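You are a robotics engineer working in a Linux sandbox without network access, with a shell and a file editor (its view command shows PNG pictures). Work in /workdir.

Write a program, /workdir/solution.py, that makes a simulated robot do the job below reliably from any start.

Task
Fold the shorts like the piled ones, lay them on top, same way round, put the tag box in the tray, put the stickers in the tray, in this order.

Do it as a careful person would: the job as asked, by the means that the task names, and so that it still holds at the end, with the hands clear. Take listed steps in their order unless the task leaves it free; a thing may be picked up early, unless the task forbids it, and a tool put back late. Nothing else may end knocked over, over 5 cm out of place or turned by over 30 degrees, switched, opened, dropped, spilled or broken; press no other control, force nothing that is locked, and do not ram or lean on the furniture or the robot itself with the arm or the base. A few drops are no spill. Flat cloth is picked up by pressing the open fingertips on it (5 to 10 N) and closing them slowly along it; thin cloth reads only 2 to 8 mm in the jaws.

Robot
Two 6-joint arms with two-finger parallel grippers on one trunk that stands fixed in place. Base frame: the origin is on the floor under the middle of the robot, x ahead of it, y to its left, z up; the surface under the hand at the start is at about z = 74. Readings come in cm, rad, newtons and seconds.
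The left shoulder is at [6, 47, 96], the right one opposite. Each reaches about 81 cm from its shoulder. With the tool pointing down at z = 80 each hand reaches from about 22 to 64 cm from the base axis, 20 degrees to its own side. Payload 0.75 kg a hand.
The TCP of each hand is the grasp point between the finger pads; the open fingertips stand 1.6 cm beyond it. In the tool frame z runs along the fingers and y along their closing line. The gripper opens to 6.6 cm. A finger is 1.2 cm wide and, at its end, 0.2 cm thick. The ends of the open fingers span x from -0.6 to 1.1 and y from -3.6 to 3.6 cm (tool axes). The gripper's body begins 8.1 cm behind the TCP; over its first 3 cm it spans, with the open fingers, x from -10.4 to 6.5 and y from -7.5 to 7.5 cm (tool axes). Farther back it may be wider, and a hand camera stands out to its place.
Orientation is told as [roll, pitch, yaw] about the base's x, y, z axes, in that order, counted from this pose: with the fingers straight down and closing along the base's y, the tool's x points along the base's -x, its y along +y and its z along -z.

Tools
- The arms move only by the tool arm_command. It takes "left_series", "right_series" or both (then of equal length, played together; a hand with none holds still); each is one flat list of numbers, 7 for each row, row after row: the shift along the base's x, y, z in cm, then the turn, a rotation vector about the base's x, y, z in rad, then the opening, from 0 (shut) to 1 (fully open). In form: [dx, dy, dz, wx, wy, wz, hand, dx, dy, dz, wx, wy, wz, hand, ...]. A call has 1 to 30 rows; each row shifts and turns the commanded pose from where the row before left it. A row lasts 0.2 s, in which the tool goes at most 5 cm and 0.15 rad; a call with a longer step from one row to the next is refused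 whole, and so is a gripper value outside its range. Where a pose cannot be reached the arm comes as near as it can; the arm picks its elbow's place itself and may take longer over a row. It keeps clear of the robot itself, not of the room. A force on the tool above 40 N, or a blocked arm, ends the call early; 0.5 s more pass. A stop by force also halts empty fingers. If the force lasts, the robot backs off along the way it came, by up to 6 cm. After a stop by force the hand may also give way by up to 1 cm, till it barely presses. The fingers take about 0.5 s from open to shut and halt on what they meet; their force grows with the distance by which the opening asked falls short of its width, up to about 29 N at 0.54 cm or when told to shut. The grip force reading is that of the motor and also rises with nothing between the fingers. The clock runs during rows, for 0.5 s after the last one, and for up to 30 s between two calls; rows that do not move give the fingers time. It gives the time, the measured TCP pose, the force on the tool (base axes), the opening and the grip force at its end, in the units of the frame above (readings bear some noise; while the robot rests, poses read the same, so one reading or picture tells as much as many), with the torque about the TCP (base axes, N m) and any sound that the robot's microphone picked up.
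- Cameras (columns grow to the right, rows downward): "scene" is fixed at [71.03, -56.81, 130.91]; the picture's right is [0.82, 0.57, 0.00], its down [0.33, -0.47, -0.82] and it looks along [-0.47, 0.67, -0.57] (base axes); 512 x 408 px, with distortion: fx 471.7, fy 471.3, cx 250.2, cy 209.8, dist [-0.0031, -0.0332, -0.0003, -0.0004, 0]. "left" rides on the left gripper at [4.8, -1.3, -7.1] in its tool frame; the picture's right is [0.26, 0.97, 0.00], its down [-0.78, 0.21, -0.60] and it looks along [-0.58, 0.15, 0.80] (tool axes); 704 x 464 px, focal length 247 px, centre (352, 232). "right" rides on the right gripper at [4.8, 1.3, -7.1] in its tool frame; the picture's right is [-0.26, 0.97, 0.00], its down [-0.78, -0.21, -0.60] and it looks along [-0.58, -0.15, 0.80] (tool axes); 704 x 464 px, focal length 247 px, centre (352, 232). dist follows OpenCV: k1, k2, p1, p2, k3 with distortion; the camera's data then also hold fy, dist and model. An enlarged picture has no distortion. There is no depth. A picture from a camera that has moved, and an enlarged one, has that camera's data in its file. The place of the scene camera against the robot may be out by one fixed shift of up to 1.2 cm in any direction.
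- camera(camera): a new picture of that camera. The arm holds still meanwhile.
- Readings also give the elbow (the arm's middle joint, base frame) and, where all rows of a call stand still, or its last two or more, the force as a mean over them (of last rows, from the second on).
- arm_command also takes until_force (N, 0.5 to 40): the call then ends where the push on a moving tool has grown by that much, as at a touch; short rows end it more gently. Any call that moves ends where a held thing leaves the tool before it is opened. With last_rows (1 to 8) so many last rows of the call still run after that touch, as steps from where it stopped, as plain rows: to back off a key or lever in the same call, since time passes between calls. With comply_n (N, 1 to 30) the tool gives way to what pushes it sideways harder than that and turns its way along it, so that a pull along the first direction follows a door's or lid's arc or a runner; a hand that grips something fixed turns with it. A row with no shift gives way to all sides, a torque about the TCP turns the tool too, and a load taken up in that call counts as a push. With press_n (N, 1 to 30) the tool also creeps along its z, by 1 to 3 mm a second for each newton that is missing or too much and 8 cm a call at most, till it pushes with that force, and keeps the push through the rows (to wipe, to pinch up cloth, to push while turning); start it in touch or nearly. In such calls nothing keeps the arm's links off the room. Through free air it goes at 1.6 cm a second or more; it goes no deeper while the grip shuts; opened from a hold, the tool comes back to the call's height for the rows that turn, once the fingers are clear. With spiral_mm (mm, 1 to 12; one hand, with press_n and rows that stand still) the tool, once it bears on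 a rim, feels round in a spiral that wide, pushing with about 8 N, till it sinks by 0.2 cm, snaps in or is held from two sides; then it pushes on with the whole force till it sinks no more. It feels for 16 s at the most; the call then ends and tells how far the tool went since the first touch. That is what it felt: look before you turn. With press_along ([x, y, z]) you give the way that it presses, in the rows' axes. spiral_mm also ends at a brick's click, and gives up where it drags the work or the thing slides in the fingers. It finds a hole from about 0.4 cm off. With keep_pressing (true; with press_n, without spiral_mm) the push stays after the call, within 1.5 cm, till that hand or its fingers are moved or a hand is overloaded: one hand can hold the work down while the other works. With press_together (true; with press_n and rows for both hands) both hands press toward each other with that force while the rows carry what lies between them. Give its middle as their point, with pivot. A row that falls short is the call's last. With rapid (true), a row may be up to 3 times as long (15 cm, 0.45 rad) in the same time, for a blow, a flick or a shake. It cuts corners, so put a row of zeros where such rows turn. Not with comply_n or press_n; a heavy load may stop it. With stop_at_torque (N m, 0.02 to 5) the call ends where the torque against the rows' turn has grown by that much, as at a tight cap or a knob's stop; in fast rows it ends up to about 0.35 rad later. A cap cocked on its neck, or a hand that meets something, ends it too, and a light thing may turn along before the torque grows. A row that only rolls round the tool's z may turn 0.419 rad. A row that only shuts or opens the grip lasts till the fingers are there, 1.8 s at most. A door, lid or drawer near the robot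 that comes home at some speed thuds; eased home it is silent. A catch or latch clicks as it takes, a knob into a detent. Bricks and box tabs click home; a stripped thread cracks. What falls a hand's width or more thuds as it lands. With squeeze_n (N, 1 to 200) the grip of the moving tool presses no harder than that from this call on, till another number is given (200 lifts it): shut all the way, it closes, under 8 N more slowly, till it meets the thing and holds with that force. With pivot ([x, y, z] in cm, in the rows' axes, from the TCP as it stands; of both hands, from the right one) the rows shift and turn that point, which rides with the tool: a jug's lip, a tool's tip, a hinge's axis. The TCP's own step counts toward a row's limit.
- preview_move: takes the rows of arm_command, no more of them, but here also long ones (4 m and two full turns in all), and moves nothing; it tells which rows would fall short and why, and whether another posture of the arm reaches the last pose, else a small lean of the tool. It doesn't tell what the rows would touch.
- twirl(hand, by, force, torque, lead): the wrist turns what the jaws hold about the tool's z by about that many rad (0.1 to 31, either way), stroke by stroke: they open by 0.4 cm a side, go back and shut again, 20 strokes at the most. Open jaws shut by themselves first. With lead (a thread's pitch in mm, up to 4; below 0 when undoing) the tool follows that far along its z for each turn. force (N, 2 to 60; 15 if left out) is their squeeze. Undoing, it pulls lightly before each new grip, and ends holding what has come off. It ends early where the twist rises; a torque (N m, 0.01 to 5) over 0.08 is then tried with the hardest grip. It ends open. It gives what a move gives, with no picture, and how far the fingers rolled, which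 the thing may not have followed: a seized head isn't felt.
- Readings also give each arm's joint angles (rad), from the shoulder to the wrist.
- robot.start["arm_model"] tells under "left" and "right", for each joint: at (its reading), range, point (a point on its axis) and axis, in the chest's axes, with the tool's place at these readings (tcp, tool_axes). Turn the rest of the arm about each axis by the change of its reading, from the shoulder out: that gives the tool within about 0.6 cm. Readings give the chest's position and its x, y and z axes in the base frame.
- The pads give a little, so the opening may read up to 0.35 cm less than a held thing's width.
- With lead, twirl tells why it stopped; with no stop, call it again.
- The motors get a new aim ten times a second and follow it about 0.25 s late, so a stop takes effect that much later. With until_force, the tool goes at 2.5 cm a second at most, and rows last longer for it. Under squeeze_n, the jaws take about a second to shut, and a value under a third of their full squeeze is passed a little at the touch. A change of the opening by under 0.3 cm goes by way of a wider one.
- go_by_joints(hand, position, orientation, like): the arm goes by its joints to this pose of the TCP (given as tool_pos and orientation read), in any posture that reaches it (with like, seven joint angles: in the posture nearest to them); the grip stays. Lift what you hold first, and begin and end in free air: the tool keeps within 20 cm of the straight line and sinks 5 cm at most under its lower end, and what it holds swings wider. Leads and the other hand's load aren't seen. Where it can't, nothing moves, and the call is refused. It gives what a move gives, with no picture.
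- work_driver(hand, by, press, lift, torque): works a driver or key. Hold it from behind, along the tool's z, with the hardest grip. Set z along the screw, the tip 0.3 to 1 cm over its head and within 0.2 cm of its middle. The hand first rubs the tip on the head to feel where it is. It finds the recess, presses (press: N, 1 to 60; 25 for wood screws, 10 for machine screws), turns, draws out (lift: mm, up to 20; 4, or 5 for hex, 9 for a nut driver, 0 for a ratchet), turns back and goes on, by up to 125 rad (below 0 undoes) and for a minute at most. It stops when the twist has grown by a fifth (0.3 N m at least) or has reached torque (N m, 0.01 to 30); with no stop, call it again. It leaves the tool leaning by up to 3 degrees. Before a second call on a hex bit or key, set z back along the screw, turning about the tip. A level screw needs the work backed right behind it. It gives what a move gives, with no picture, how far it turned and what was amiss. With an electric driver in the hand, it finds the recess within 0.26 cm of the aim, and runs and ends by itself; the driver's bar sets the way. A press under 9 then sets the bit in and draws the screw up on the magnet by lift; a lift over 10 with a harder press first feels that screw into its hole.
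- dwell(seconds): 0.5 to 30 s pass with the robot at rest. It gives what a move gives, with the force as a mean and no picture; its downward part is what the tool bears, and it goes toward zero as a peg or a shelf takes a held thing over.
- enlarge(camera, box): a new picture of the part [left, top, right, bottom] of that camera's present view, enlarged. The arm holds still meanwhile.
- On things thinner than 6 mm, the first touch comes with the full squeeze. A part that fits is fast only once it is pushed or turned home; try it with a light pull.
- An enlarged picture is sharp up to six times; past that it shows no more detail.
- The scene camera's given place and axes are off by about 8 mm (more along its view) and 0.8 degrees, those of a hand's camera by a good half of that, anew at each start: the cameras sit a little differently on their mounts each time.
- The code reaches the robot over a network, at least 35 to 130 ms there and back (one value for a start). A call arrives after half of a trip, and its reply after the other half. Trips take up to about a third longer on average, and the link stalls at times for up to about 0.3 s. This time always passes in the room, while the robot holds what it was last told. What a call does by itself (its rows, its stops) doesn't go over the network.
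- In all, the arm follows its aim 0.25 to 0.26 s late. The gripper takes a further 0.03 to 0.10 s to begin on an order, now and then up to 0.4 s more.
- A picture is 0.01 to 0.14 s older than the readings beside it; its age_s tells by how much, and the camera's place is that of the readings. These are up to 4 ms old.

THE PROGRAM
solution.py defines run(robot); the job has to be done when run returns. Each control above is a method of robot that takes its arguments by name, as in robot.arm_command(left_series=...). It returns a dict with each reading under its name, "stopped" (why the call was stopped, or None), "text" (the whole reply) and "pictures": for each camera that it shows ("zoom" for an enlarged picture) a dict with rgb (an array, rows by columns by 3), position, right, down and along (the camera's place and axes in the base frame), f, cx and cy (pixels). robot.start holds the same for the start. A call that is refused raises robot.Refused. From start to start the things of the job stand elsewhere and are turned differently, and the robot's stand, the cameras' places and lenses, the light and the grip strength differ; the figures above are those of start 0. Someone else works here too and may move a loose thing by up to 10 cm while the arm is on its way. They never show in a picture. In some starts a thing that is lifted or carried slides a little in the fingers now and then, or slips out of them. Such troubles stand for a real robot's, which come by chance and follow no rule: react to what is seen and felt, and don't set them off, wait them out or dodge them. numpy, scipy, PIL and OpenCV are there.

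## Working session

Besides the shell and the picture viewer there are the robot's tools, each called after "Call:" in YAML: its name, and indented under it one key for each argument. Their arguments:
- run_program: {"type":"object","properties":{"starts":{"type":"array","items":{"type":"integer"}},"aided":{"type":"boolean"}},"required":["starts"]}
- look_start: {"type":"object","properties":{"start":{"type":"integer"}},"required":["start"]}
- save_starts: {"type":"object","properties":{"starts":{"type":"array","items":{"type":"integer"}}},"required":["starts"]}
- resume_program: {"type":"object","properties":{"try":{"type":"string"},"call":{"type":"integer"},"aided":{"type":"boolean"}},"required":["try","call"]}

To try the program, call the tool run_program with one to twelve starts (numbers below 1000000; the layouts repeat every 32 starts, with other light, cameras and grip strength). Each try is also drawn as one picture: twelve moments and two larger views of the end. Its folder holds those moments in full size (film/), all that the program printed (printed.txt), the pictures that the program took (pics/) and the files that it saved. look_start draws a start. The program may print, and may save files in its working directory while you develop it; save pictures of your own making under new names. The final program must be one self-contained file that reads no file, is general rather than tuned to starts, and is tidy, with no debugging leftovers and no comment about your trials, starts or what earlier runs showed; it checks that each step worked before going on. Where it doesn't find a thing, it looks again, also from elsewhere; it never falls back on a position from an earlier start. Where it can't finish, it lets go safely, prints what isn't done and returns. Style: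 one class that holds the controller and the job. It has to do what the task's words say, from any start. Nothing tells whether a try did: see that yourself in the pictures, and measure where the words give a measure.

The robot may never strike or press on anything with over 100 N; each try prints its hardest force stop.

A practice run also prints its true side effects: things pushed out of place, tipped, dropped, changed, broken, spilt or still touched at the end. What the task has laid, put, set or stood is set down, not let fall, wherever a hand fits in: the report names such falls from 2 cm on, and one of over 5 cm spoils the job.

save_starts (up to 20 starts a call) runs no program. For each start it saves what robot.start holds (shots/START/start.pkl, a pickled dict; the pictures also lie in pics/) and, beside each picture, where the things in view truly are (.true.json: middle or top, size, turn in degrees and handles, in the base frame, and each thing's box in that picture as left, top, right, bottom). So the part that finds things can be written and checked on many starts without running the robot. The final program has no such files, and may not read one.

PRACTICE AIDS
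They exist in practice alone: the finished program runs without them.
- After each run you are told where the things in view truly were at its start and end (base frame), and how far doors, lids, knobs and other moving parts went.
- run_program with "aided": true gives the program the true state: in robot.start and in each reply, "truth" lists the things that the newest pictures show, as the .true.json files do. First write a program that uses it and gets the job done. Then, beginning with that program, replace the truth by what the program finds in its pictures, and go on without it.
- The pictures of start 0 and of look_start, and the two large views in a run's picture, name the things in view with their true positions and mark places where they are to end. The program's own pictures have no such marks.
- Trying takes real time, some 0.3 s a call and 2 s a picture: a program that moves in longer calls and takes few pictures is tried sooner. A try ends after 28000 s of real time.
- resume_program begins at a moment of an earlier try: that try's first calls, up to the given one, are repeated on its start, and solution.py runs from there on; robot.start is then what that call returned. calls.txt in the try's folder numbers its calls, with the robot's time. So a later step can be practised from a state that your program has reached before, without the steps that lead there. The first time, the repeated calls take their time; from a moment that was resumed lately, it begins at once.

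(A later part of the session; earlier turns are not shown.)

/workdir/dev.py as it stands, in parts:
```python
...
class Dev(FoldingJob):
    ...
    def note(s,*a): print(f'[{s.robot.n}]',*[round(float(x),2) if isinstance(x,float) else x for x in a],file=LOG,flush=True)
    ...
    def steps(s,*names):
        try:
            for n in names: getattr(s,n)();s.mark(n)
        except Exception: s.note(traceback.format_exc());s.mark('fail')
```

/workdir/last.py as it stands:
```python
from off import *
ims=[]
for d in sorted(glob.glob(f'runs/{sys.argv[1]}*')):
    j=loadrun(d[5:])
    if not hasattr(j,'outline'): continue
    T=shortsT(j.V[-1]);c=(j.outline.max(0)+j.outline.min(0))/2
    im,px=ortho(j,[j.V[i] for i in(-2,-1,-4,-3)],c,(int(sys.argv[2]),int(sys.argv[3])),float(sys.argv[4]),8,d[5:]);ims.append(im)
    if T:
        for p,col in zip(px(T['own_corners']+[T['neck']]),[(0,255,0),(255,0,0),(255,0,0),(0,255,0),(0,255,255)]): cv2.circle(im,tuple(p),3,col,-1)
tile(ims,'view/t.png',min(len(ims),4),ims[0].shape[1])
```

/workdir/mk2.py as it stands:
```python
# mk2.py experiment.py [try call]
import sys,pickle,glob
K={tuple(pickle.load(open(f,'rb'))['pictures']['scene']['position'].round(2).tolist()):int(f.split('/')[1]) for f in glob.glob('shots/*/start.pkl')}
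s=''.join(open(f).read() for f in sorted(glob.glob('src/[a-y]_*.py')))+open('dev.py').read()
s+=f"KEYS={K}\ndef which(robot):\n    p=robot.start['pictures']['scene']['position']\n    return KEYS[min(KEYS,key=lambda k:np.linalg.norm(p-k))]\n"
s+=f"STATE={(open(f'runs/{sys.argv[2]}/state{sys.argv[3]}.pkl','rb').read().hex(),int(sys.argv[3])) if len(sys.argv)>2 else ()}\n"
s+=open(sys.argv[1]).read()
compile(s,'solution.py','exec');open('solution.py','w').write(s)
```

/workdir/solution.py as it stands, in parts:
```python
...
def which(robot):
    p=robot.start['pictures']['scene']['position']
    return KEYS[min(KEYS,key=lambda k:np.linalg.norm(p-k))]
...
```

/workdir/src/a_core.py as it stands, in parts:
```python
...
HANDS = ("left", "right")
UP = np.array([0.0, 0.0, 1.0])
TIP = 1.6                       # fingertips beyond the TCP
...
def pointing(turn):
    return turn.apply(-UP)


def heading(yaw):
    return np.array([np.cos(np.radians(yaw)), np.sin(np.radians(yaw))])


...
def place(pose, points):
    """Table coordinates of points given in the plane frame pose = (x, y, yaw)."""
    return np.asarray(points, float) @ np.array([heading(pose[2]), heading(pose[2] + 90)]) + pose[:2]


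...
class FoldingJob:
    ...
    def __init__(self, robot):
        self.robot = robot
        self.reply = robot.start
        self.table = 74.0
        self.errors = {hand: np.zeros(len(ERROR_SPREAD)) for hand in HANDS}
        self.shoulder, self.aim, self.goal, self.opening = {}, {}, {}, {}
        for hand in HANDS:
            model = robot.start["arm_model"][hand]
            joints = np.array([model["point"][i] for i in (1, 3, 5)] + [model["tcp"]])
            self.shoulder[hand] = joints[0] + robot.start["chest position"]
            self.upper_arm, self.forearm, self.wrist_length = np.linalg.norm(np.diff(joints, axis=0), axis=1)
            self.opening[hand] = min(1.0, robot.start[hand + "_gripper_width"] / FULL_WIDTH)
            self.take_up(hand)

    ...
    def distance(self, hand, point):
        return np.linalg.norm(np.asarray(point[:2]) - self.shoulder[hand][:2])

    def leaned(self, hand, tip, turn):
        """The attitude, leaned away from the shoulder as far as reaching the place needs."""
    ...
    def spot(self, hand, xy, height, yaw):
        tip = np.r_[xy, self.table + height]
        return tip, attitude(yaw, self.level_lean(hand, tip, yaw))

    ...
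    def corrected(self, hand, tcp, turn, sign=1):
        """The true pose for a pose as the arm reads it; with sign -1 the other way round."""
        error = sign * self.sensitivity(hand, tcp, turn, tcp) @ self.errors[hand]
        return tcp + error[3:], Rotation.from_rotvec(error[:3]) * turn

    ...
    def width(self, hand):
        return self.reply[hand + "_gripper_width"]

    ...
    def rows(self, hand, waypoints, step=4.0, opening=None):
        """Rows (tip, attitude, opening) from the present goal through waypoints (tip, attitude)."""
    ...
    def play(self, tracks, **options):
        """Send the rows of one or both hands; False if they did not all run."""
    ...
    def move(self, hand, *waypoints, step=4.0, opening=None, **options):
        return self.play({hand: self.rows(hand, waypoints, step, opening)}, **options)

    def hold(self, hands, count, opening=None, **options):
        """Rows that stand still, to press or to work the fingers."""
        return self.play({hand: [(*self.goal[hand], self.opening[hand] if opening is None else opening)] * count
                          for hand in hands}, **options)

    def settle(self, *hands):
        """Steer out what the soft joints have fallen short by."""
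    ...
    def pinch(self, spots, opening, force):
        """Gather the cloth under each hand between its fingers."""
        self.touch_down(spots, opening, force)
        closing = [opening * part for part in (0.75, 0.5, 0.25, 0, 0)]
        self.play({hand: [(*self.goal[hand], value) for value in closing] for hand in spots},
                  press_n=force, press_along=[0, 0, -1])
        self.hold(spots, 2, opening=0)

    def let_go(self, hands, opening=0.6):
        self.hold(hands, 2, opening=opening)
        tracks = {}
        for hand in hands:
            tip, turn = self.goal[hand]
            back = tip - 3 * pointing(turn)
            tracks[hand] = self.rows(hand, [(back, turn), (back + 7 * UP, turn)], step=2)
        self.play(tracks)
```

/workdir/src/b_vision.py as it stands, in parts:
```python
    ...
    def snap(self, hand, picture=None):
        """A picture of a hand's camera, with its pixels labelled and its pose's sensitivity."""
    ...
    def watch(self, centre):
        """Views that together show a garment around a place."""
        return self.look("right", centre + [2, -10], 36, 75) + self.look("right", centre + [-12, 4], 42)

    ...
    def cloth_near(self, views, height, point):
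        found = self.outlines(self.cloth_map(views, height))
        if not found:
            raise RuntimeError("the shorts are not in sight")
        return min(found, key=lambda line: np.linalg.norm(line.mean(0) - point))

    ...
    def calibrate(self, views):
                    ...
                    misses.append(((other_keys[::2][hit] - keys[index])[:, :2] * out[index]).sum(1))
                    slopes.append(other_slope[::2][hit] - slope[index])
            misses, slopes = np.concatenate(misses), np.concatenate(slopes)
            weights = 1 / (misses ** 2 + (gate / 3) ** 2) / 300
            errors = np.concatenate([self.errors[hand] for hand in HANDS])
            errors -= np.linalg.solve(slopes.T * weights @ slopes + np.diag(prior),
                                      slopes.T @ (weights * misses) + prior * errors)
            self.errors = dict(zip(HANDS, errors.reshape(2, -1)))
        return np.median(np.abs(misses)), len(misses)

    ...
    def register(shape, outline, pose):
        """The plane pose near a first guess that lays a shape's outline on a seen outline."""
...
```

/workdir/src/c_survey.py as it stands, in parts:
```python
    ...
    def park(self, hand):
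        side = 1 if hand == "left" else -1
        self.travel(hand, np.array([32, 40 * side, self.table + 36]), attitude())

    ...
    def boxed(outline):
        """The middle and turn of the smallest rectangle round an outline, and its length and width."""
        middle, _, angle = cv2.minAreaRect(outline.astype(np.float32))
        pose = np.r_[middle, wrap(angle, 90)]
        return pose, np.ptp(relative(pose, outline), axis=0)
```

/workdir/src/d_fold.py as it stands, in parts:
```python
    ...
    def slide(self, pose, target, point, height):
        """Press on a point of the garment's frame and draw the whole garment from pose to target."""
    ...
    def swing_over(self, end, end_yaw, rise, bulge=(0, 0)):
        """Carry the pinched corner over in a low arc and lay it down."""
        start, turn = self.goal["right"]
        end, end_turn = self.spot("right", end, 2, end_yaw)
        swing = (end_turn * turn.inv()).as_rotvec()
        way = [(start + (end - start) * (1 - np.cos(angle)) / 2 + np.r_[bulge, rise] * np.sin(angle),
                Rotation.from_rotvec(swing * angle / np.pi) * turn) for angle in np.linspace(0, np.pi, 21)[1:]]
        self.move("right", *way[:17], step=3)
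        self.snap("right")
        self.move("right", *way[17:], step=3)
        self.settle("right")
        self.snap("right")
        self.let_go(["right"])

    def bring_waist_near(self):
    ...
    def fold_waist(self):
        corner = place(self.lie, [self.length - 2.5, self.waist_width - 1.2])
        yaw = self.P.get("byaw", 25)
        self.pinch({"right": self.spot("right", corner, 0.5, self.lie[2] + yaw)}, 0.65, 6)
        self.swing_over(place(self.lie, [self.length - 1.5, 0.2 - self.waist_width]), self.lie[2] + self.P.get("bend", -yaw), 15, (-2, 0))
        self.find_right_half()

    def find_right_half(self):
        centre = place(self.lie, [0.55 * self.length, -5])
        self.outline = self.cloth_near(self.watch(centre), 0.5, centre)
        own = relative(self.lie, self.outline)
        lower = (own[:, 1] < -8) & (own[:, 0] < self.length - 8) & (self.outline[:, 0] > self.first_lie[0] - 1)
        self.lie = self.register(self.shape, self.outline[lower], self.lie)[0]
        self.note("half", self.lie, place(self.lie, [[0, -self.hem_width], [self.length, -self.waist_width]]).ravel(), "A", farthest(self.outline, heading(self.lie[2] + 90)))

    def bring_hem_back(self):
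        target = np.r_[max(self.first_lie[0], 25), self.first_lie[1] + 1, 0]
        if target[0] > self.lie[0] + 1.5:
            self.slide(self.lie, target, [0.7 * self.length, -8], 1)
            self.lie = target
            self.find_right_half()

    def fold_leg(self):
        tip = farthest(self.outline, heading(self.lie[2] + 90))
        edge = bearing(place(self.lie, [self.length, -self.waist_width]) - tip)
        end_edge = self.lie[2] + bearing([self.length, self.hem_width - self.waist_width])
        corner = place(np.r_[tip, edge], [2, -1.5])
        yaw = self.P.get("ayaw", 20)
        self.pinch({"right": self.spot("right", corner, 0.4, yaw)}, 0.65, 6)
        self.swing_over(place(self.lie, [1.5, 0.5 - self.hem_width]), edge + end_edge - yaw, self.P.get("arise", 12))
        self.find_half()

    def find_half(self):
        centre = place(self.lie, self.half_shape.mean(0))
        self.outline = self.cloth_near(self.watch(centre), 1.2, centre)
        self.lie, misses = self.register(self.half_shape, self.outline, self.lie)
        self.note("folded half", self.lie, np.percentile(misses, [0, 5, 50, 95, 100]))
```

View /workdir/view/t.png

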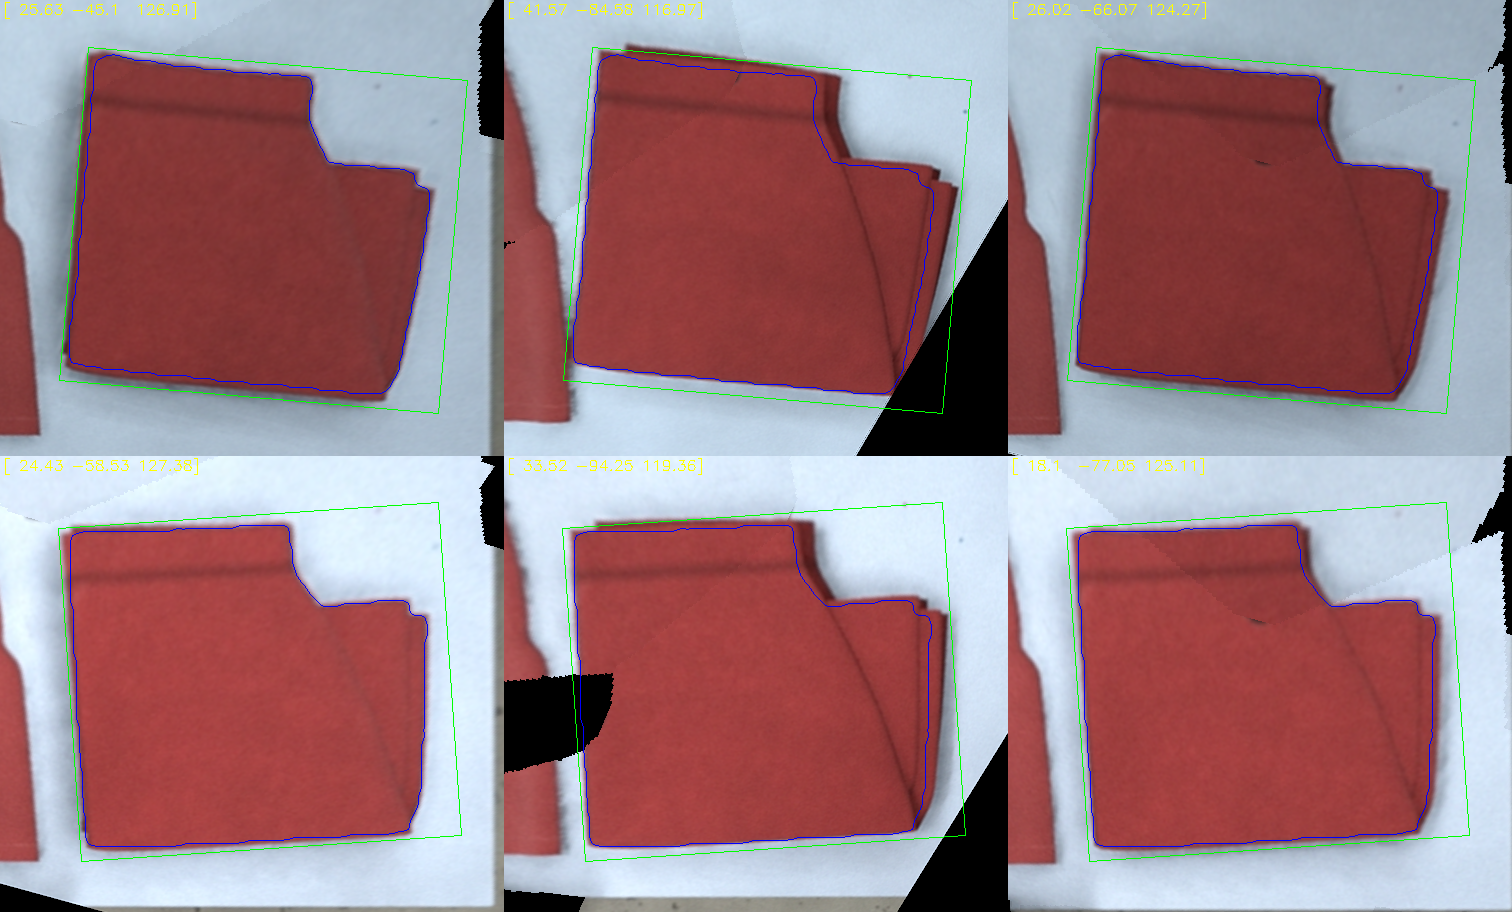

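```bash
cd /workdir && python3 - <<'E'
s=open('src/b_vision.py').read()
s=s.replace('''        return np.median(np.abs(misses)), len(misses)''','''        for hand in HANDS:
            tcp, turn = self.corrected(hand, *self.aim[hand])
            self.goal[hand] = tcp + TIP * pointing(turn), turn
        return np.median(np.abs(misses)), len(misses)''')
open('src/b_vision.py','w').write(s)
s=open('src/a_core.py').read()
a=s.index('    def let_go')
s=s[:a]+'''    def let_go(self, hands, opening=0.6, stroke=(0, 0)):
        """Open and withdraw; a stroke along the table first wipes the pinched edge flat."""
        self.hold(hands, 2, opening=opening)
        tracks = {}
        for hand in hands:
            tip, turn = self.goal[hand]
            clear = tip + np.r_[stroke, 0]
            back = clear - 3 * pointing(turn)
            tracks[hand] = self.rows(hand, [(clear, turn), (back, turn), (back + 7 * UP, turn)], step=2)
        self.play(tracks)

'''
open('src/a_core.py','w').write(s)
s=open('src/d_fold.py').read()
s=s.replace('''        self.move("right", *way[:17], step=3)
        self.snap("right")
        self.move("right", *way[17:], step=3)
        self.settle("right")
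        self.snap("right")
        self.let_go(["right"])
''','''        self.move("right", *way, step=3)
        self.settle("right")
''')
s=s.replace('''place(self.lie, [self.length - 1.5, 0.2 - self.waist_width]), self.lie[2] + self.P.get("bend", -yaw), 15, (-2, 0))
''','''place(self.lie, [self.length - 2, self.P.get("bv", 2) - self.waist_width]), self.lie[2] + self.P.get("bend", -yaw), self.P.get("brise", 13), (-2, 0))
        self.let_go(["right"])
''')
s=s.replace('''        lower = (own[:, 1] < -8) & (own[:, 0] < self.length - 8) & (self.outline[:, 0] > self.first_lie[0] - 1)
''','''        lower = (own[:, 1] < -8) & ((own[:, 0] < self.length - 8) | (own[:, 1] > 5 - self.waist_width))
        if self.lie[0] < self.first_lie[0] - 1:
            lower &= self.outline[:, 0] > self.first_lie[0] + 2
''')
s=s.replace('''[2, -1.5])''','''self.P.get("aspot", [0.4, -2]))''')
s=s.replace('''place(self.lie, [1.5, 0.5 - self.hem_width]), edge + end_edge - yaw, self.P.get("arise", 12))
''','''place(self.lie, [2.5, 2 - self.hem_width]), edge + end_edge - yaw, self.P.get("arise", 10))
        self.let_go(["right"], stroke=3.5 * heading(self.lie[2] - 150))
''')
s=s.replace("max(self.first_lie[0], 25), self.first_lie[1] + 1, 0]","max(self.first_lie[0], 27), self.first_lie[1] + 2, 0]")
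s+='''    def tuck_spots(self, lie):
        line = self.length - self.P.get("fold", 27.5)
        edge = self.half_shape[np.abs(self.half_shape[:, 0] - line) < 1, 1].min()
        return {"left": self.spot("left", place(lie, [line, -self.P.get("lin", 5)]), 1, lie[2] - 90),
                "right": self.spot("right", place(lie, [line, edge + self.P.get("rin", 5)]), 1, lie[2] + 90)}

    def bring_between_hands(self):
        target = np.r_[self.first_lie[0] + 2, min(self.first_lie[1] + self.hem_width - 2, 9), 0]
        while self.distance("left", place(target, [self.length - 27.5, -5])) > 66:
            target[0] -= 0.5
        self.slide(self.lie, target, self.centroid(self.half_shape), 1)
        self.lie = target
        self.find_half()

    @staticmethod
    def centroid(outline):
        moments = cv2.moments(outline.astype(np.float32))
        return np.array([moments["m10"], moments["m01"]]) / moments["m00"]

    def tuck_legs(self):
        spots = self.tuck_spots(self.lie)
        self.pinch(spots, self.P.get("topen", 1), 8)
        self.note("tuck widths", self.width("left"), self.width("right"))
        ahead = np.r_[heading(self.lie[2]), 0]
        end = max(self.first_lie[0] + 1, 28) - spots["left"][0][0]

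        def carry(*way):
            self.play({hand: [(tip + shift * ahead + rise * UP, self.leaned(hand, tip + shift * ahead + rise * UP, turn), 0)
                              for shift, rise in way] for hand, (tip, turn) in spots.items()})

        carry(*np.linspace((0, 0), (end + 22, 25), 18)[1:])
        self.note("tuck widths", self.width("left"), self.width("right"))
        self.peek()
        carry(*np.linspace((end + 22, 25), (end + 19, 18), 5)[1:], *np.linspace((end + 19, 18), (end, 1.5), 17)[1:])
        self.let_go(HANDS, 0.7)
        self.park("left")
        self.packet = np.r_[(spots["left"][0] + spots["right"][0] + 2 * (end + 14) * ahead)[:2] / 2, self.lie[2]]
        self.find_packet()

    def find_packet(self, height=1.5):
        self.outline = self.cloth_near(self.watch(self.packet[:2]), height, self.packet[:2])
        self.packet, self.packet_size = self.boxed(self.outline)
        self.note("packet", self.packet, self.packet_size)

'''
s=s.replace('''        self.lie, misses = self.register(self.half_shape, self.outline, self.lie)''','''        on_table = self.outline[:, 0] > (self.first_lie[0] + 2 if self.lie[0] < self.first_lie[0] - 1 else 0)
        self.lie, misses = self.register(self.half_shape, self.outline[on_table], self.lie)''')
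open('src/d_fold.py','w').write(s)
s=open('dev.py').read()
s+='''    def peek(s,*cams):
        for c in cams or('scene',): s.robot.camera(camera=c)
        for t in s.robot.truth:
            if 'own_corners' in t: s.note('T',t['own_corners'],t['neck'],t['top_z'])
'''
open('dev.py','w').write(s)
E
cat > x3.py <<'E'
def run(robot):
    j=Dev(robot);k=which(robot)
    j.P={0:{},2:{},1:dict(rin=7),28:dict(rin=3.5,lin=4),8:dict(brise=9),14:dict(rin=7,lin=6),26:dict(brise=17),10:dict(topen=0.7),12:dict(bv=4),6:dict(bend=10,topen=0.7)}[k]
    j.steps('survey','bring_waist_near','fold_waist','bring_hem_back','fold_leg','bring_between_hands','tuck_legs')
E
python3 mk2.py x3.py
```

```text
(no output)
```

Call:
run_program:
  starts: [0,1,2,6,8,10,12,14,26,28]
  aided: true

```text
start 0: the program ran to its end; ended at 252 s after 160 calls; force stops 0; side effects: none; picture: runs/018_start0/film.png
truly, at the start (base frame, cm): red shorts middle [48.8, -23.0, 74.3], its own corners (two of the hem, then the upper outer ends) [[25.0, 8.7, 74.6], [25.0, -54.7, 74.6], [73.0, -42.8, 74.7], [72.9, -3.5, 75.1]], the middle of its top edge [73.0, -23.0, 74.2], 100% lying open; tag box middle [33.8, 28.2, 75.4], turned 61.0 degrees; order tray top [48.0, 21.0, 74.4], turned -90.0 degrees; stickers middle [29.5, 12.9, 75.3], turned 176.0 degrees; tray middle [48.0, 21.0, 76.0], turned -90.0 degrees
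truly, at the end (base frame, cm): red shorts middle [39.5, -13.6, 76.0], its own corners (two of the hem, then the upper outer ends) [[35.7, -24.6, 74.1], [41.0, -26.1, 74.2], [50.7, -26.4, 74.6], [50.3, -24.1, 76.2]], the middle of its top edge [59.9, -9.1, 74.7], 27% lying open; tag box middle [33.8, 28.2, 75.4], turned 61.0 degrees; order tray top [48.0, 21.0, 74.4], turned -90.0 degrees; stickers middle [29.5, 12.9, 75.3], turned 176.0 degrees; tray middle [48.0, 21.0, 76.0], turned -90.0 degrees

start 1: the program ran to its end; ended at 256 s after 161 calls; force stops 0; side effects: none; picture: runs/018_start1/film.png
truly, at the start (base frame, cm): red shorts middle [53.8, -28.0, 74.3], its own corners (two of the hem, then the upper outer ends) [[30.0, 3.7, 74.6], [30.0, -59.7, 74.6], [78.0, -47.8, 74.7], [77.9, -8.5, 75.1]], the middle of its top edge [78.0, -28.0, 74.2], 100% lying open; tag box middle [31.6, 14.6, 75.4], turned 27.0 degrees; order tray top [53.0, 16.0, 74.4], turned -90.0 degrees; stickers middle [40.9, 11.5, 75.3], turned 91.0 degrees; tray middle [53.0, 16.0, 76.0], turned -90.0 degrees
truly, at the end (base frame, cm): red shorts middle [41.4, -11.9, 75.1], its own corners (two of the hem, then the upper outer ends) [[43.4, -27.6, 74.1], [46.1, -31.4, 74.2], [57.8, -19.4, 74.5], [55.7, -16.9, 75.8]], the middle of its top edge [58.3, 0.3, 74.6], 33% lying open; tag box middle [31.6, 14.6, 75.4], turned 27.0 degrees; order tray top [53.0, 16.0, 74.4], turned -90.0 degrees; stickers middle [40.9, 11.5, 75.3], turned 91.0 degrees

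start 2: the program ran to its end; ended at 259 s after 166 calls; force stops 0; side effects: none; picture: runs/018_start2/film.png
truly, at the start (base frame, cm): red shorts middle [53.8, -18.0, 74.3], its own corners (two of the hem, then the upper outer ends) [[30.0, 13.7, 74.6], [30.0, -49.7, 74.6], [78.0, -37.8, 74.7], [77.9, 1.5, 75.1]], the middle of its top edge [78.0, -18.0, 74.2], 100% lying open; tag box middle [37.5, 40.2, 75.4], turned -27.0 degrees; order tray top [53.0, 26.0, 74.4], turned -90.0 degrees; stickers middle [34.8, 24.2, 75.3], turned 170.0 degrees; tray middle [53.0, 26.0, 76.0], turned -90.0 degrees
truly, at the end (base frame, cm): red shorts middle [40.6, -4.0, 75.1], its own corners (two of the hem, then the upper outer ends) [[36.5, -20.5, 74.1], [42.3, -24.2, 74.2], [56.1, -12.6, 74.5], [53.9, -11.8, 75.8]], the middle of its top edge [58.7, 6.3, 74.9], 33% lying open; tag box middle [37.5, 40.2, 75.4], turned -27.0 degrees; order tray top [53.0, 26.0, 74.4], turned -90.0 degrees; stickers middle [34.8, 24.2, 75.3], turned 170.0 degrees; tray middle [53.0, 26.0, 76.0], turned -90.0 degrees

start 6: the program ran to its end; ended at 74 s after 66 calls; force stops 0; side effects: none; picture: runs/018_start6/film.png
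truly, at the start (base frame, cm): red shorts middle [48.8, -28.0, 74.3], its own corners (two of the hem, then the upper outer ends) [[25.0, 3.7, 74.6], [25.0, -59.7, 74.6], [73.0, -47.8, 74.7], [72.9, -8.5, 75.1]], the middle of its top edge [73.0, -28.0, 74.2], 100% lying open; tag box middle [28.0, 17.7, 75.4], turned -173.0 degrees; order tray top [48.0, 16.0, 74.4], turned -90.0 degrees; stickers middle [27.2, 8.2, 75.3], turned 4.0 degrees; tray middle [48.0, 16.0, 76.0], turned -90.0 degrees
truly, at the end (base frame, cm): red shorts middle [48.8, -28.0, 74.3], its own corners (two of the hem, then the upper outer ends) [[25.0, 3.7, 74.6], [25.0, -59.7, 74.6], [73.0, -47.8, 74.7], [72.9, -8.5, 75.1]], the middle of its top edge [73.0, -28.0, 74.2], 100% lying open; tag box middle [28.0, 17.7, 75.4], turned -173.0 degrees; order tray top [48.0, 16.0, 74.4], turned -90.0 degrees; stickers middle [27.2, 8.2, 75.3], turned 4.0 degrees

start 8: the program ran to its end; ended at 218 s after 138 calls; force stops 0; side effects: none; picture: runs/018_start8/film.png
truly, at the start (base frame, cm): red shorts middle [43.8, -33.0, 74.3], its own corners (two of the hem, then the upper outer ends) [[20.0, -1.3, 74.6], [20.0, -64.7, 74.6], [68.0, -52.8, 74.7], [67.9, -13.5, 75.1]], the middle of its top edge [68.0, -33.0, 74.2], 100% lying open; tag box middle [28.0, 23.1, 75.4], turned 15.0 degrees; order tray top [43.0, 11.0, 74.4], turned -90.0 degrees; stickers middle [24.3, 9.8, 75.3], turned -157.0 degrees; tray middle [43.0, 11.0, 76.0], turned -90.0 degrees
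truly, at the end (base frame, cm): red shorts middle [37.4, -17.5, 74.9], its own corners (two of the hem, then the upper outer ends) [[37.4, -31.4, 74.1], [42.2, -36.6, 74.1], [53.8, -25.0, 74.6], [51.5, -22.8, 76.5]], the middle of its top edge [54.4, -5.3, 74.9], 33% lying open; tag box middle [28.0, 23.1, 75.4], turned 15.0 degrees; order tray top [43.0, 11.0, 74.4], turned -90.0 degrees; stickers middle [24.3, 9.8, 75.3], turned -157.0 degrees

start 10: the program ran to its end; ended at 242 s after 157 calls; force stops 0; side effects: none; picture: runs/018_start10/film.png
truly, at the start (base frame, cm): red shorts middle [48.8, -33.0, 74.3], its own corners (two of the hem, then the upper outer ends) [[25.0, -1.3, 74.6], [25.0, -64.7, 74.6], [73.0, -52.8, 74.7], [72.9, -13.5, 75.1]], the middle of its top edge [73.0, -33.0, 74.2], 100% lying open; tag box middle [39.6, 23.3, 75.4], turned 172.0 degrees; order tray top [48.0, 11.0, 74.4], turned -90.0 degrees; stickers middle [35.1, 5.8, 75.3], turned 36.0 degrees; tray middle [48.0, 11.0, 76.0], turned -90.0 degrees
truly, at the end (base frame, cm): red shorts middle [39.0, -18.6, 75.0], its own corners (two of the hem, then the upper outer ends) [[36.9, -31.6, 74.1], [41.8, -38.6, 74.2], [55.5, -27.7, 74.7], [53.1, -24.0, 76.7]], the middle of its top edge [57.1, -8.1, 74.6], 35% lying open; tag box middle [39.6, 23.3, 75.4], turned 172.0 degrees; order tray top [48.0, 11.0, 74.4], turned -90.0 degrees; stickers middle [35.1, 5.8, 75.3], turned 36.0 degrees

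start 12: the program ran to its end; ended at 243 s after 158 calls; force stops 0; side effects: none; picture: runs/018_start12/film.png
truly, at the start (base frame, cm): red shorts middle [48.8, -33.0, 74.3], its own corners (two of the hem, then the upper outer ends) [[25.0, -1.3, 74.6], [25.0, -64.7, 74.6], [73.0, -52.8, 74.7], [72.9, -13.5, 75.1]], the middle of its top edge [73.0, -33.0, 74.2], 100% lying open; tag box middle [37.1, 26.2, 75.4], turned 78.0 degrees; order tray top [48.0, 11.0, 74.4], turned -90.0 degrees; stickers middle [30.8, 8.0, 75.3], turned -66.0 degrees; tray middle [48.0, 11.0, 76.0], turned -90.0 degrees
truly, at the end (base frame, cm): red shorts middle [37.9, -16.7, 75.0], its own corners (two of the hem, then the upper outer ends) [[36.8, -30.4, 74.1], [43.5, -36.7, 74.2], [54.9, -23.4, 74.6], [53.6, -19.4, 76.1]], the middle of its top edge [54.2, -3.6, 74.3], 35% lying open; tag box middle [37.1, 26.2, 75.4], turned 78.0 degrees; order tray top [48.0, 11.0, 74.4], turned -90.0 degrees; stickers middle [30.8, 8.0, 75.3], turned -66.0 degrees

start 14: the program ran to its end; ended at 177 s after 115 calls; force stops 0; side effects: team shorts is still touched; picture: runs/018_start14/film.png
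truly, at the start (base frame, cm): red shorts middle [48.8, -38.0, 74.3], its own corners (two of the hem, then the upper outer ends) [[25.0, -6.3, 74.6], [25.0, -69.7, 74.6], [73.0, -57.8, 74.7], [72.9, -18.5, 75.1]], the middle of its top edge [73.0, -38.0, 74.2], 100% lying open; tag box middle [33.0, 21.7, 75.4], turned 142.0 degrees; order tray top [48.0, 6.0, 74.4], turned -90.0 degrees; stickers middle [34.6, -0.9, 75.3], turned 122.0 degrees; tray middle [48.0, 6.0, 76.0], turned -90.0 degrees
truly, at the end (base frame, cm): red shorts middle [34.2, -24.7, 74.0], its own corners (two of the hem, then the upper outer ends) [[15.9, -37.4, 69.2], [19.7, -37.3, 62.8], [54.7, -33.9, 74.4], [52.2, -34.5, 76.4]], the middle of its top edge [57.0, -16.9, 76.4], 38% lying open; tag box middle [33.0, 21.7, 75.4], turned 142.0 degrees; order tray top [48.0, 6.0, 74.4], turned -90.0 degrees; stickers middle [34.6, -0.9, 75.3], turned 122.0 degrees; tray middle [48.0, 6.0, 76.0], turned -90.0 degrees

start 26: the program ran to its end; ended at 198 s after 124 calls; force stops 0; side effects: none; picture: runs/018_start26/film.png
truly, at the start (base frame, cm): red shorts middle [48.8, -38.0, 74.3], its own corners (two of the hem, then the upper outer ends) [[25.0, -6.3, 74.6], [25.0, -69.7, 74.6], [73.0, -57.8, 74.7], [72.9, -18.5, 75.1]], the middle of its top edge [73.0, -38.0, 74.2], 100% lying open; tag box middle [34.4, 12.5, 75.4], turned 113.0 degrees; order tray top [48.0, 6.0, 74.4], turned -90.0 degrees; stickers middle [32.5, 2.0, 75.3], turned 33.0 degrees; tray middle [48.0, 6.0, 76.0], turned -90.0 degrees
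truly, at the end (base frame, cm): red shorts middle [37.9, -23.0, 74.9], its own corners (two of the hem, then the upper outer ends) [[38.4, -37.9, 74.1], [42.5, -41.1, 74.2], [54.9, -28.7, 74.4], [52.2, -30.2, 75.9]], the middle of its top edge [54.8, -11.3, 76.0], 32% lying open; tag box middle [34.4, 12.5, 75.4], turned 113.0 degrees; order tray top [48.0, 6.0, 74.4], turned -90.0 degrees; stickers middle [32.5, 2.0, 75.3], turned 33.0 degrees

start 28: the program ran to its end; ended at 226 s after 158 calls; force stops 1, the hardest at 40 N; side effects: team shorts is still touched; picture: runs/018_start28/film.png
truly, at the start (base frame, cm): red shorts middle [43.8, -18.0, 74.3], its own corners (two of the hem, then the upper outer ends) [[20.0, 13.7, 74.6], [20.0, -49.7, 74.6], [68.0, -37.8, 74.7], [67.9, 1.5, 75.0]], the middle of its top edge [68.0, -18.0, 74.2], 100% lying open; tag box middle [23.8, 18.0, 75.4], turned -86.0 degrees; order tray top [43.0, 26.0, 74.4], turned -90.0 degrees; stickers middle [27.6, 40.4, 75.3], turned 147.0 degrees; tray middle [43.0, 26.0, 76.0], turned -90.0 degrees
truly, at the end (base frame, cm): red shorts middle [49.2, -1.8, 78.2], its own corners (two of the hem, then the upper outer ends) [[29.6, -5.4, 76.0], [24.4, -6.1, 74.3], [67.2, -10.4, 74.5], [64.7, -8.5, 75.9]], the middle of its top edge [67.9, 9.3, 74.6], 36% lying open; tag box middle [23.8, 18.0, 75.4], turned -86.0 degrees; order tray top [43.0, 26.0, 74.4], turned -90.0 degrees; stickers middle [27.6, 40.4, 75.3], turned 147.0 degrees; tray middle [43.0, 26.0, 76.0], turned -90.0 degrees
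```

```bash
cd /workdir; grep  "Error\|Refused:\|STOP" runs/018_*/log.txt | cut -c10-260 | head -20; grep  "tuck widths" runs/018_*/log.txt | cut -c10-; python3 last.py 018 46 46 1.5
```

```text
start0/log.txt:[39] STOP None right hand out of reach, approached as far as the arm can: row 11 (row 11: joint 5 at its end (1 is at the shoulder); short by 1.0 cm and 0.035 rad)
start0/log.txt:[144] STOP stopped in row 2 (right hand): the held thing left the tool; the commanded pose is now the measured one stopped in row 2 (right hand): the held thing left the tool; the commanded pose is now the measured one
start0/log.txt:[156] STOP None right hand out of reach, approached as far as the arm can: row 8 (row 8: joint 5 at its end (1 is at the shoulder); short by 1.0 cm and 0.07 rad)
start12/log.txt:[143] STOP stopped in row 3 (right hand): the held thing left the tool; the commanded pose is now the measured one stopped in row 3 (right hand): the held thing left the tool; the commanded pose is now the measured one
start14/log.txt:[39] STOP None right hand out of reach, approached as far as the arm can: row 14 (row 14: the arm is stretched; short by 0.9 cm and 0.035 rad)
start14/log.txt:    raise RuntimeError(f"the {hand} hand cannot reach {np.round(tip)}")
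start14/log.txt:RuntimeError: the left hand cannot reach [ 48. -19.  97.]
start28/log.txt:[156] STOP stopped in row 15 (left hand): the force on the tool passed its limit at 40 N (the readings are from after the stop); the commanded pose is now the measured one stops so far: 1, the hardest at 40 N stopped in row 15 (left ha
start28/log.txt:Refused: row 1 steps farther than a row can; nothing moved
start6/log.txt:[39] STOP None right hand out of reach, approached as far as the arm can: row 14 (row 14: the arm is stretched; short by 1.9 cm and 0.07 rad)
start6/log.txt:[44] STOP stopped in row 12 (right hand): the arm was blocked; the commanded pose is now the measured one stops so far: 1 stopped in row 12 (right hand): the arm was blocked; the commanded pose is now the measured one
start6/log.txt:[45] STOP None right hand out of reach, approached as far as the arm can: row 1 (row 1: joint 3, 5 at its end (1 is at the shoulder); short by 3.7 cm and 0.087 rad) stops so far: 1
start6/log.txt:[49] STOP None right hand out of reach, approached as far as the arm can: row 1 (row 1: joint 3, 5 at its end (1 is at the shoulder); short by 3.9 cm and 0.017 rad) stops so far: 1
start6/log.txt:[50] STOP None right hand out of reach, approached as far as the arm can: row 1 (row 1: joint 3, 5 at its end (1 is at the shoulder); short by 3.7 cm and 0.017 rad) stops so far: 1
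start6/log.txt:[51] STOP None right hand out of reach, approached as far as the arm can: row 1 (row 1: joint 3, 5 at its end (1 is at the shoulder); short by 0.1 cm and 0.0 rad) stops so far: 1
start6/log.txt:[52] STOP None right hand out of reach, approached as far as the arm can: row 1 (row 1: joint 3, 5 at its end (1 is at the shoulder); short by 0.9 cm and 0.07 rad) stops so far: 1
start6/log.txt:[53] STOP None right hand out of reach, approached as far as the arm can: row 1 (row 1: joint 3, 5 at its end (1 is at the shoulder); short by 0.9 cm and 0.07 rad) stops so far: 1
start6/log.txt:[54] STOP None right hand out of reach, approached as far as the arm can: row 1 (row 1: joint 3, 5 at its end (1 is at the shoulder); short by 0.9 cm and 0.07 rad) stops so far: 1
start6/log.txt:[56] STOP None right hand out of reach, approached as far as the arm can: row 2 (row 2: joint 3, 5 at its end (1 is at the shoulder); short by 0.5 cm and 0.035 rad) stops so far: 1
start6/log.txt:[57] STOP None right hand out of reach, approached as far as the arm can: row 1 (row 1: joint 3, 5 at its end (1 is at the shoulder); short by 3.7 cm and 0.087 rad) stops so far: 1
start0/log.txt:[145] tuck widths 0.0 0.92
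start0/log.txt:[146] tuck widths 0.0 0.91
start1/log.txt:[147] tuck widths 0.84 0.76
start1/log.txt:[148] tuck widths 0.81 0.76
start10/log.txt:[143] tuck widths 0.86 0.58
start10/log.txt:[144] tuck widths 0.83 0.5
start12/log.txt:[144] tuck widths 0.79 0.86
start12/log.txt:[145] tuck widths 0.76 0.82
start14/log.txt:[115] tuck widths 0.81 0.89
start2/log.txt:[152] tuck widths 0.72 0.89
start2/log.txt:[153] tuck widths 0.72 0.89
start26/log.txt:[110] tuck widths 0.7 0.84
start26/log.txt:[111] tuck widths 0.66 0.84
start28/log.txt:[155] tuck widths 0.88 0.0
start28/log.txt:[156] tuck widths 0.83 0.0
start8/log.txt:[124] tuck widths 0.74 0.86
start8/log.txt:[125] tuck widths 0.7 0.8
```

View /workdir/view/t.png

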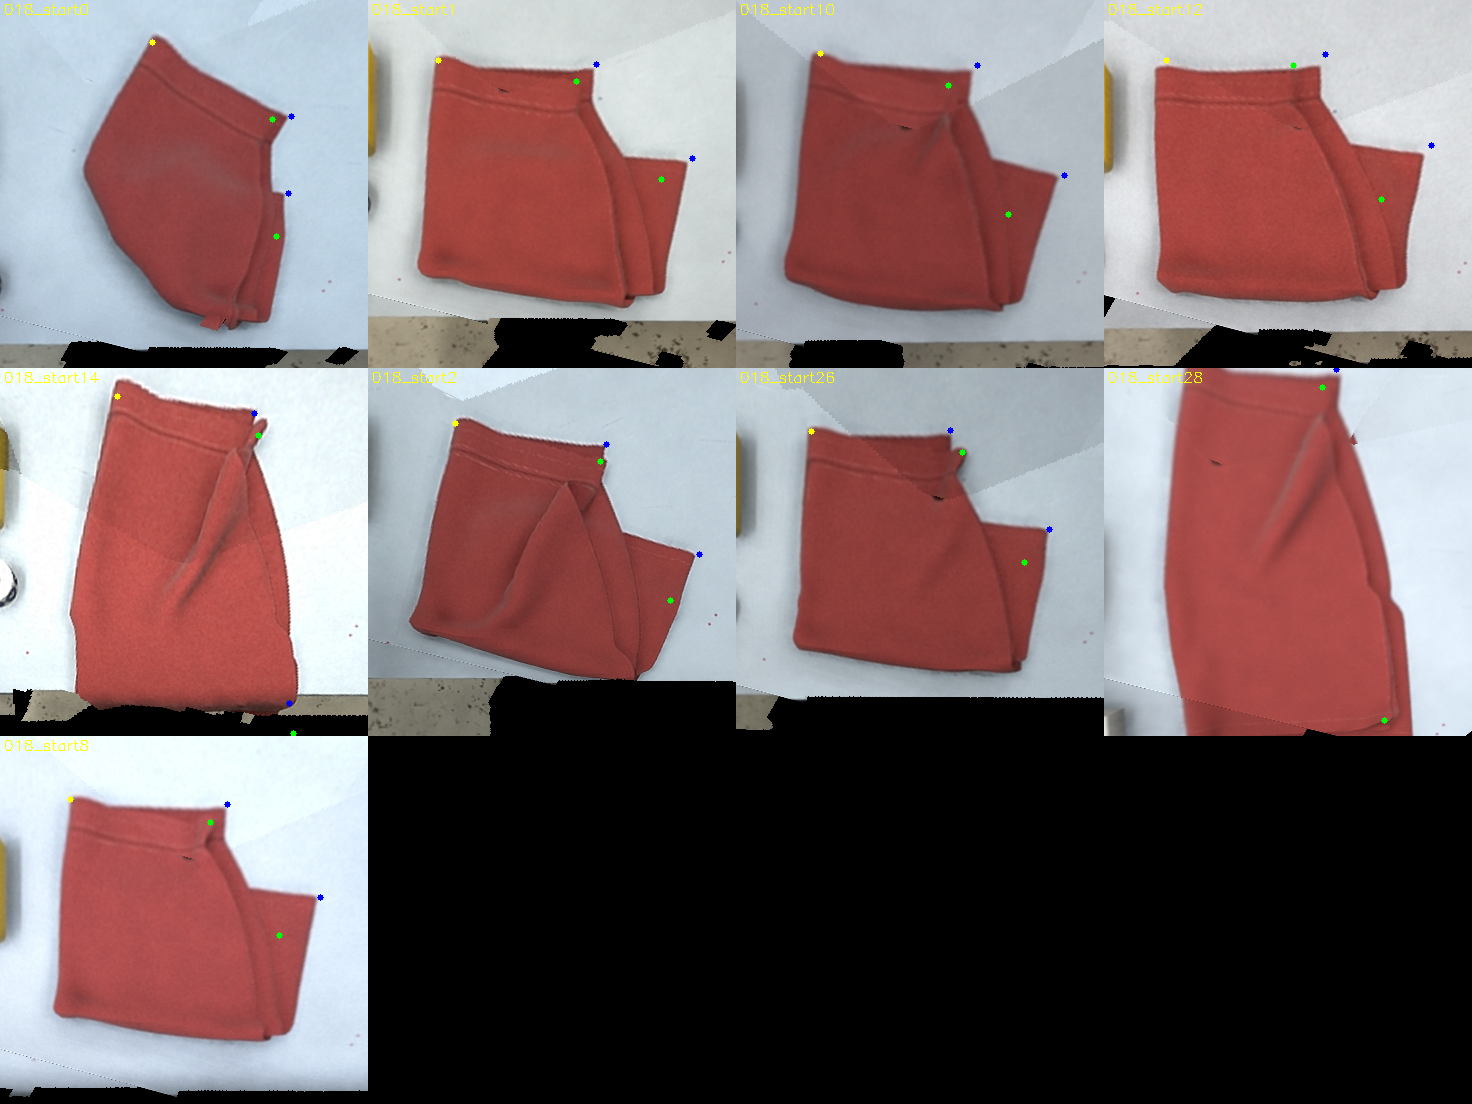

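```bash
cd /workdir && grep "^\[3[89]\]\|^\[4[0-5]\]" runs/018_start6/log.txt | cut -c1-150; echo; grep "^\[14[5-9]\]\|^\[15[0-9]\]" runs/018_start28/log.txt | cut -c1-140; echo;  grep "^\[14[0-5]\]" runs/018_start0/log.txt | cut -c1-120; cat > sumfold.py <<'E'
import sys,glob,re,numpy as np
np.set_printoptions(precision=1,suppress=True)
# top corners relative to the lower half's, in the lower half's frame, after each step
for f in sorted(glob.glob(f'runs/{sys.argv[1]}*/log.txt')):
    out=[];T=None
    for l in open(f):
        m=re.match(r'\[\d+\] T (\[\[.*\]\]) (\[.*\]) ',l)
        if m: T=np.array(eval(m[1])+[eval(m[2])])
        if '=====' in l and l.split()[2] in('fold_waist','fold_leg','bring_between_hands'):
            e=T[2,:2]-T[1,:2];a=np.arctan2(e[1],e[0])-np.arctan2(11.9,48);R=np.array([[np.cos(a),np.sin(a)],[-np.sin(a),np.cos(a)]])
            out.append(f"| yaw{np.degrees(a):5.1f} A{np.r_[R@(T[0]-T[1])[:2],T[0,2]-74]} B{np.r_[R@(T[3]-T[2])[:2],T[3,2]-74]} n{(R@(T[4]-T[2])[:2])[1]:.1f}")
    print(f.split('/')[1][9:].ljust(3),*out[:2])
E
python3 sumfold.py 017; python3 sumfold.py 018
```

```text
[38]   . l tip [ 31.6  39.7 109.8] goal [ 32.  40. 110.] F [0.5, -0.2, -3.9] w 6.61  
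[38] cal 0.07 46978 [array([-0.4, -0.4, -0.3, -0.6, -0.1,  2.8]), array([-0.1,  0.2,  0.1, -2.5,  2.1,  2.3])]
[39]   . r tip [ 41.3 -86.7 109.6] goal [ 41.3 -86.7 109.6] F [1.4, -1.4, -2.8] w 0.0   right hand out of reach, approached as far as the arm can: row
[39] STOP None right hand out of reach, approached as far as the arm can: row 14 (row 14: the arm is stretched; short by 1.9 cm and 0.07 rad)
[40]   . r tip [ 41.3 -88.4 110.7] goal [ 41.4 -88.4 110. ] F [-2.2, 3.2, -3.5] w 0.0  
[42]   . r tip [ 41.3 -88.4 110.5] goal [ 41.4 -88.4 110. ] F [-2.2, 3.5, -3.2] w 6.61  
[44]   . r tip [ 34.5 -83.4 118.2] goal [ 34.5 -83.4 118.2] F [-2.6, 3.5, -9.9] w 0.0  stopped in row 12 (right hand): the arm was blocked; the comman
[44] STOP stopped in row 12 (right hand): the arm was blocked; the commanded pose is now the measured one stops so far: 1 stopped in row 12 (right han
[45]   . r tip [ 34.4 -83.3 118.5] goal [ 34.4 -83.3 118.5] F [2.4, -1.9, 1.0] w 0.0   right hand out of reach, approached as far as the arm can: row 
[45] STOP None right hand out of reach, approached as far as the arm can: row 1 (row 1: joint 3, 5 at its end (1 is at the shoulder); short by 3.7 cm 

[145]   . r tip [ 32.6  -0.9 114.4] goal [ 32.   -1.5 116. ] F [1.9, 4.4, 2.1] w 6.59  
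[146] folded half [22.8  9.3 -2.9] [-2.3 -1.3 -0.3  1.   1.5]
[146] ===== bring_between_hands 204.4
[147]   . l tip [42.5  4.6 76.9] goal [42.6  4.3 77. ] F [0.4, 0.3, 2.3] w 6.59  
[148]   . r tip [ 42.1 -15.6  77.8] goal [ 41.6 -16.5  77. ] F [0.6, 1.0, 10.3] w 6.59  
[149]   . l tip [42.2  5.3 75.7] goal [42.6  4.3 77. ] F [-9.4, 12.3, -11.4] w 6.59  
[149]   . r tip [ 41.9 -15.8  77.5] goal [ 41.6 -16.5  77. ] F [3.1, 3.1, 13.5] w 6.59  
[150]   . l tip [42.6  5.1 76. ] goal [42.6  4.3 77. ] F [-12.0, 14.6, -17.6] w 6.59  
[150]   . r tip [ 42.  -16.1  77.7] goal [ 41.6 -16.5  77. ] F [0.9, 1.8, 19.5] w 6.59  
[151]   . l tip [42.5  5.1 75.9] goal [42.6  4.3 77. ] F [-12.4, 15.4, -22.2] w 6.59  
[151]   . r tip [ 41.8 -16.3  77.7] goal [ 41.6 -16.5  77. ] F [-2.7, -1.7, 26.2] w 6.59  
[152]   . l tip [43.1  3.2 74.6] goal [42.6  4.3 74.6] F [-8.9, 11.1, 6.8] w 6.6 8 
[152]   . r tip [ 41.3 -17.6  77.7] goal [ 41.6 -16.5  77.7] F [0.1, -1.7, 9.4] w 6.59 8 
[153]   . l tip [43.2  3.1 74.5] goal [42.6  4.3 74.5] F [-8.6, 11.5, 12.2] w 6.6 8 
[153]   . r tip [ 41.4 -17.7  77.7] goal [ 41.6 -16.5  77.7] F [0.1, -0.6, 9.5] w 6.59 8 
[154]   . l tip [43.5  2.8 74.5] goal [42.6  4.3 74.5] F [-4.4, 5.5, 12.1] w 0.88 8 
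[154]   . r tip [ 41.4 -17.8  77.8] goal [ 41.6 -16.5  77.8] F [1.2, -0.9, 8.8] w 0.0 8 
[155]   . l tip [43.5  2.8 74.5] goal [42.6  4.3 74.5] F [-4.6, 6.3, 12.7] w 0.88  
[155]   . r tip [ 41.4 -17.8  77.8] goal [ 41.6 -16.5  77.8] F [1.7, -0.3, 9.9] w 0.0  
[155] tuck widths 0.88 0.0
[156]   . l tip [48.6  2.1 88.4] goal [48.6  2.1 88.4] F [-7.4, 8.6, -2.8] w 0.83  stopped in row 15 (left hand): the force on the tool pass
[156]   . r tip [ 46.5 -18.1  93.2] goal [ 46.5 -18.1  93.2] F [6.6, 3.9, 0.9] w 0.0  stopped in row 15 (left hand): the force on the tool p
[156] STOP stopped in row 15 (left hand): the force on the tool passed its limit at 40 N (the readings are from after the stop); the command
[156] tuck widths 0.83 0.0
[157] T [[29.6, -5.3, 76.0], [24.4, -6.1, 74.3], [67.2, -10.4, 74.5], [64.7, -8.5, 75.9]] [67.9, 9.3, 74.6] 90.5
[158] Traceback (most recent call last):
[158] ===== fail 226.0

[140]   . l tip [48.2  1.1 76.7] goal [47.8  0.9 77. ] F [8.0, -5.4, 0.9] w 6.6  
[140]   . r tip [ 46.6 -17.8  76.7] goal [ 46.7 -17.4  77. ] F [-2.9, -3.9, 1.3] w 6.6  
[141]   . l tip [48.1  1.2 76.5] goal [47.8  0.9 77. ] F [12.1, -8.4, -0.7] w 6.6  
[141]   . r tip [ 46.6 -18.   76.6] goal [ 46.7 -17.4  77. ] F [-9.5, -9.5, 0.7] w 6.6  
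[142]   . l tip [47.6  0.2 75. ] goal [47.8  0.9 75. ] F [-5.9, 7.8, 7.5] w 6.6 8 
[142]   . r tip [ 46.6 -17.3  74.3] goal [ 46.7 -17.4  74.3] F [-8.2, -6.6, 12.3] w 6.58 8 
[143]   . l tip [47.8  0.1 74.9] goal [47.8  0.9 74.9] F [-8.2, 10.2, 10.7] w 6.6 8 
[143]   . r tip [ 46.7 -17.3  74.3] goal [ 46.7 -17.4  74.3] F [-2.5, -3.5, 9.9] w 6.59 8 
[144]   . l tip [47.8 -0.  75. ] goal [47.8 -0.  75. ] F [-3.6, 3.6, 0.4] w 3.29 8 stopped in row 2 (right hand): the he
[144]   . r tip [ 46.9 -17.3  74.4] goal [ 46.9 -17.3  74.4] F [3.0, 1.4, 3.0] w 3.58 8 stopped in row 2 (right hand): t
[144] STOP stopped in row 2 (right hand): the held thing left the tool; the commanded pose is now the measured one stopp
[145]   . l tip [47.8 -0.  75. ] goal [47.8 -0.  75. ] F [0.4, -0.3, 1.2] w 0.0  
[145]   . r tip [ 46.9 -17.3  74.4] goal [ 46.9 -17.3  74.4] F [-0.9, 0.1, 4.1] w 0.92  
[145] tuck widths 0.0 0.92
0   | yaw  0.8 A[26.8 54.   0.4] B[-1.  -0.6  1.9] n18.3 | yaw  1.4 A[2.5 2.5 3.4] B[-2.2 -2.1  1.1] n16.9
1  
10  | yaw  0.2 A[26.9 54.5  0.4] B[-1.3  0.6  2.3] n18.7 | yaw  4.2 A[0.7 4.3 3.3] B[-2.7 -2.1  1.3] n17.2
12  | yaw  0.5 A[27.2 54.7  0.3] B[-1.3  0.1  2. ] n18.3 | yaw  4.3 A[3.2 4.4 3.5] B[-2.1 -0.8  1.6] n18.0
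14 
2   | yaw  3.9 A[16.3 51.6  0.9] B[-0.   1.2  2.2] n18.9 | yaw  0.5 A[4.2 1.3 3.2] B[-1.2 -1.7  2.3] n17.5
26  | yaw  1.0 A[28.3 54.5  0.3] B[-0.9 -1.1  1.9] n15.5 | yaw  2.5 A[2.8 2.  3.2] B[-2.5 -3.8  1.6] n15.1
28  | yaw  1.4 A[27.9 54.3  0.2] B[-2.  -1.2  1.5] n17.4 | yaw  3.2 A[2.8 3.7 3.4] B[-2.5 -2.1  1.1] n17.0
6  
8   | yaw  1.1 A[29.9 52.9  0.4] B[-1.3 -0.9  2.5] n14.0 | yaw  0.4 A[-0.8 -0.5  1.6] B[-2.4 -4.2  2. ] n14.2
0   | yaw  0.1 A[23.7 55.   0.4] B[-1.   2.1  2. ] n19.3 | yaw  1.6 A[1.9 3.  3.3] B[-1.8  1.6  2.1] n19.4
1   | yaw  0.1 A[19.9 54.2  0.3] B[-1.1  2.6  1.6] n19.2 | yaw  1.0 A[1.3 3.4 1.9] B[-1.8  2.4  1.8] n19.8
10  | yaw  0.4 A[21.7 54.4  0.6] B[-1.6  3.4  2.3] n19.2 | yaw  3.8 A[1.2 3.4 2.8] B[-2.6  1.8  2.7] n19.4
12  | yaw  0.2 A[22.4 56.4  0.3] B[-1.4  4.2  2.2] n19.8 | yaw  1.7 A[2.1 4.2 2.2] B[-2.   3.7  2.1] n19.9
14  | yaw  0.6 A[25.2 55.1  0.4] B[-1.3  0.7  2.4] n17.0 | yaw  1.6 A[7.  1.4 3.6] B[-2.4 -0.5  2.8] n17.2
2   | yaw  2.7 A[11.8 51.4  0.6] B[-1.5  0.7  2. ] n18.8 | yaw  1.0 A[6.5 2.2 2.9] B[-2.2  0.2  2. ] n18.8
26  | yaw  1.0 A[27.6 56.3  0.4] B[-1.   0.6  2.5] n16.7 | yaw  2.2 A[1.4 1.9 2.7] B[-2.8 -1.7  1.9] n17.1
28  | yaw  1.4 A[24.8 55.6  0.2] B[-2.1  1.7  1.8] n19.3 | yaw  1.8 A[2.9 3.7 2.1] B[-2.5  1.5  1.8] n19.6
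6  
8   | yaw -3.7 A[18.5 54.9  0.3] B[-1.7  3.3  2.6] n19.1 | yaw  4.1 A[1.6 3.2 3. ] B[-3.2  1.5  2.4] n19.3
```

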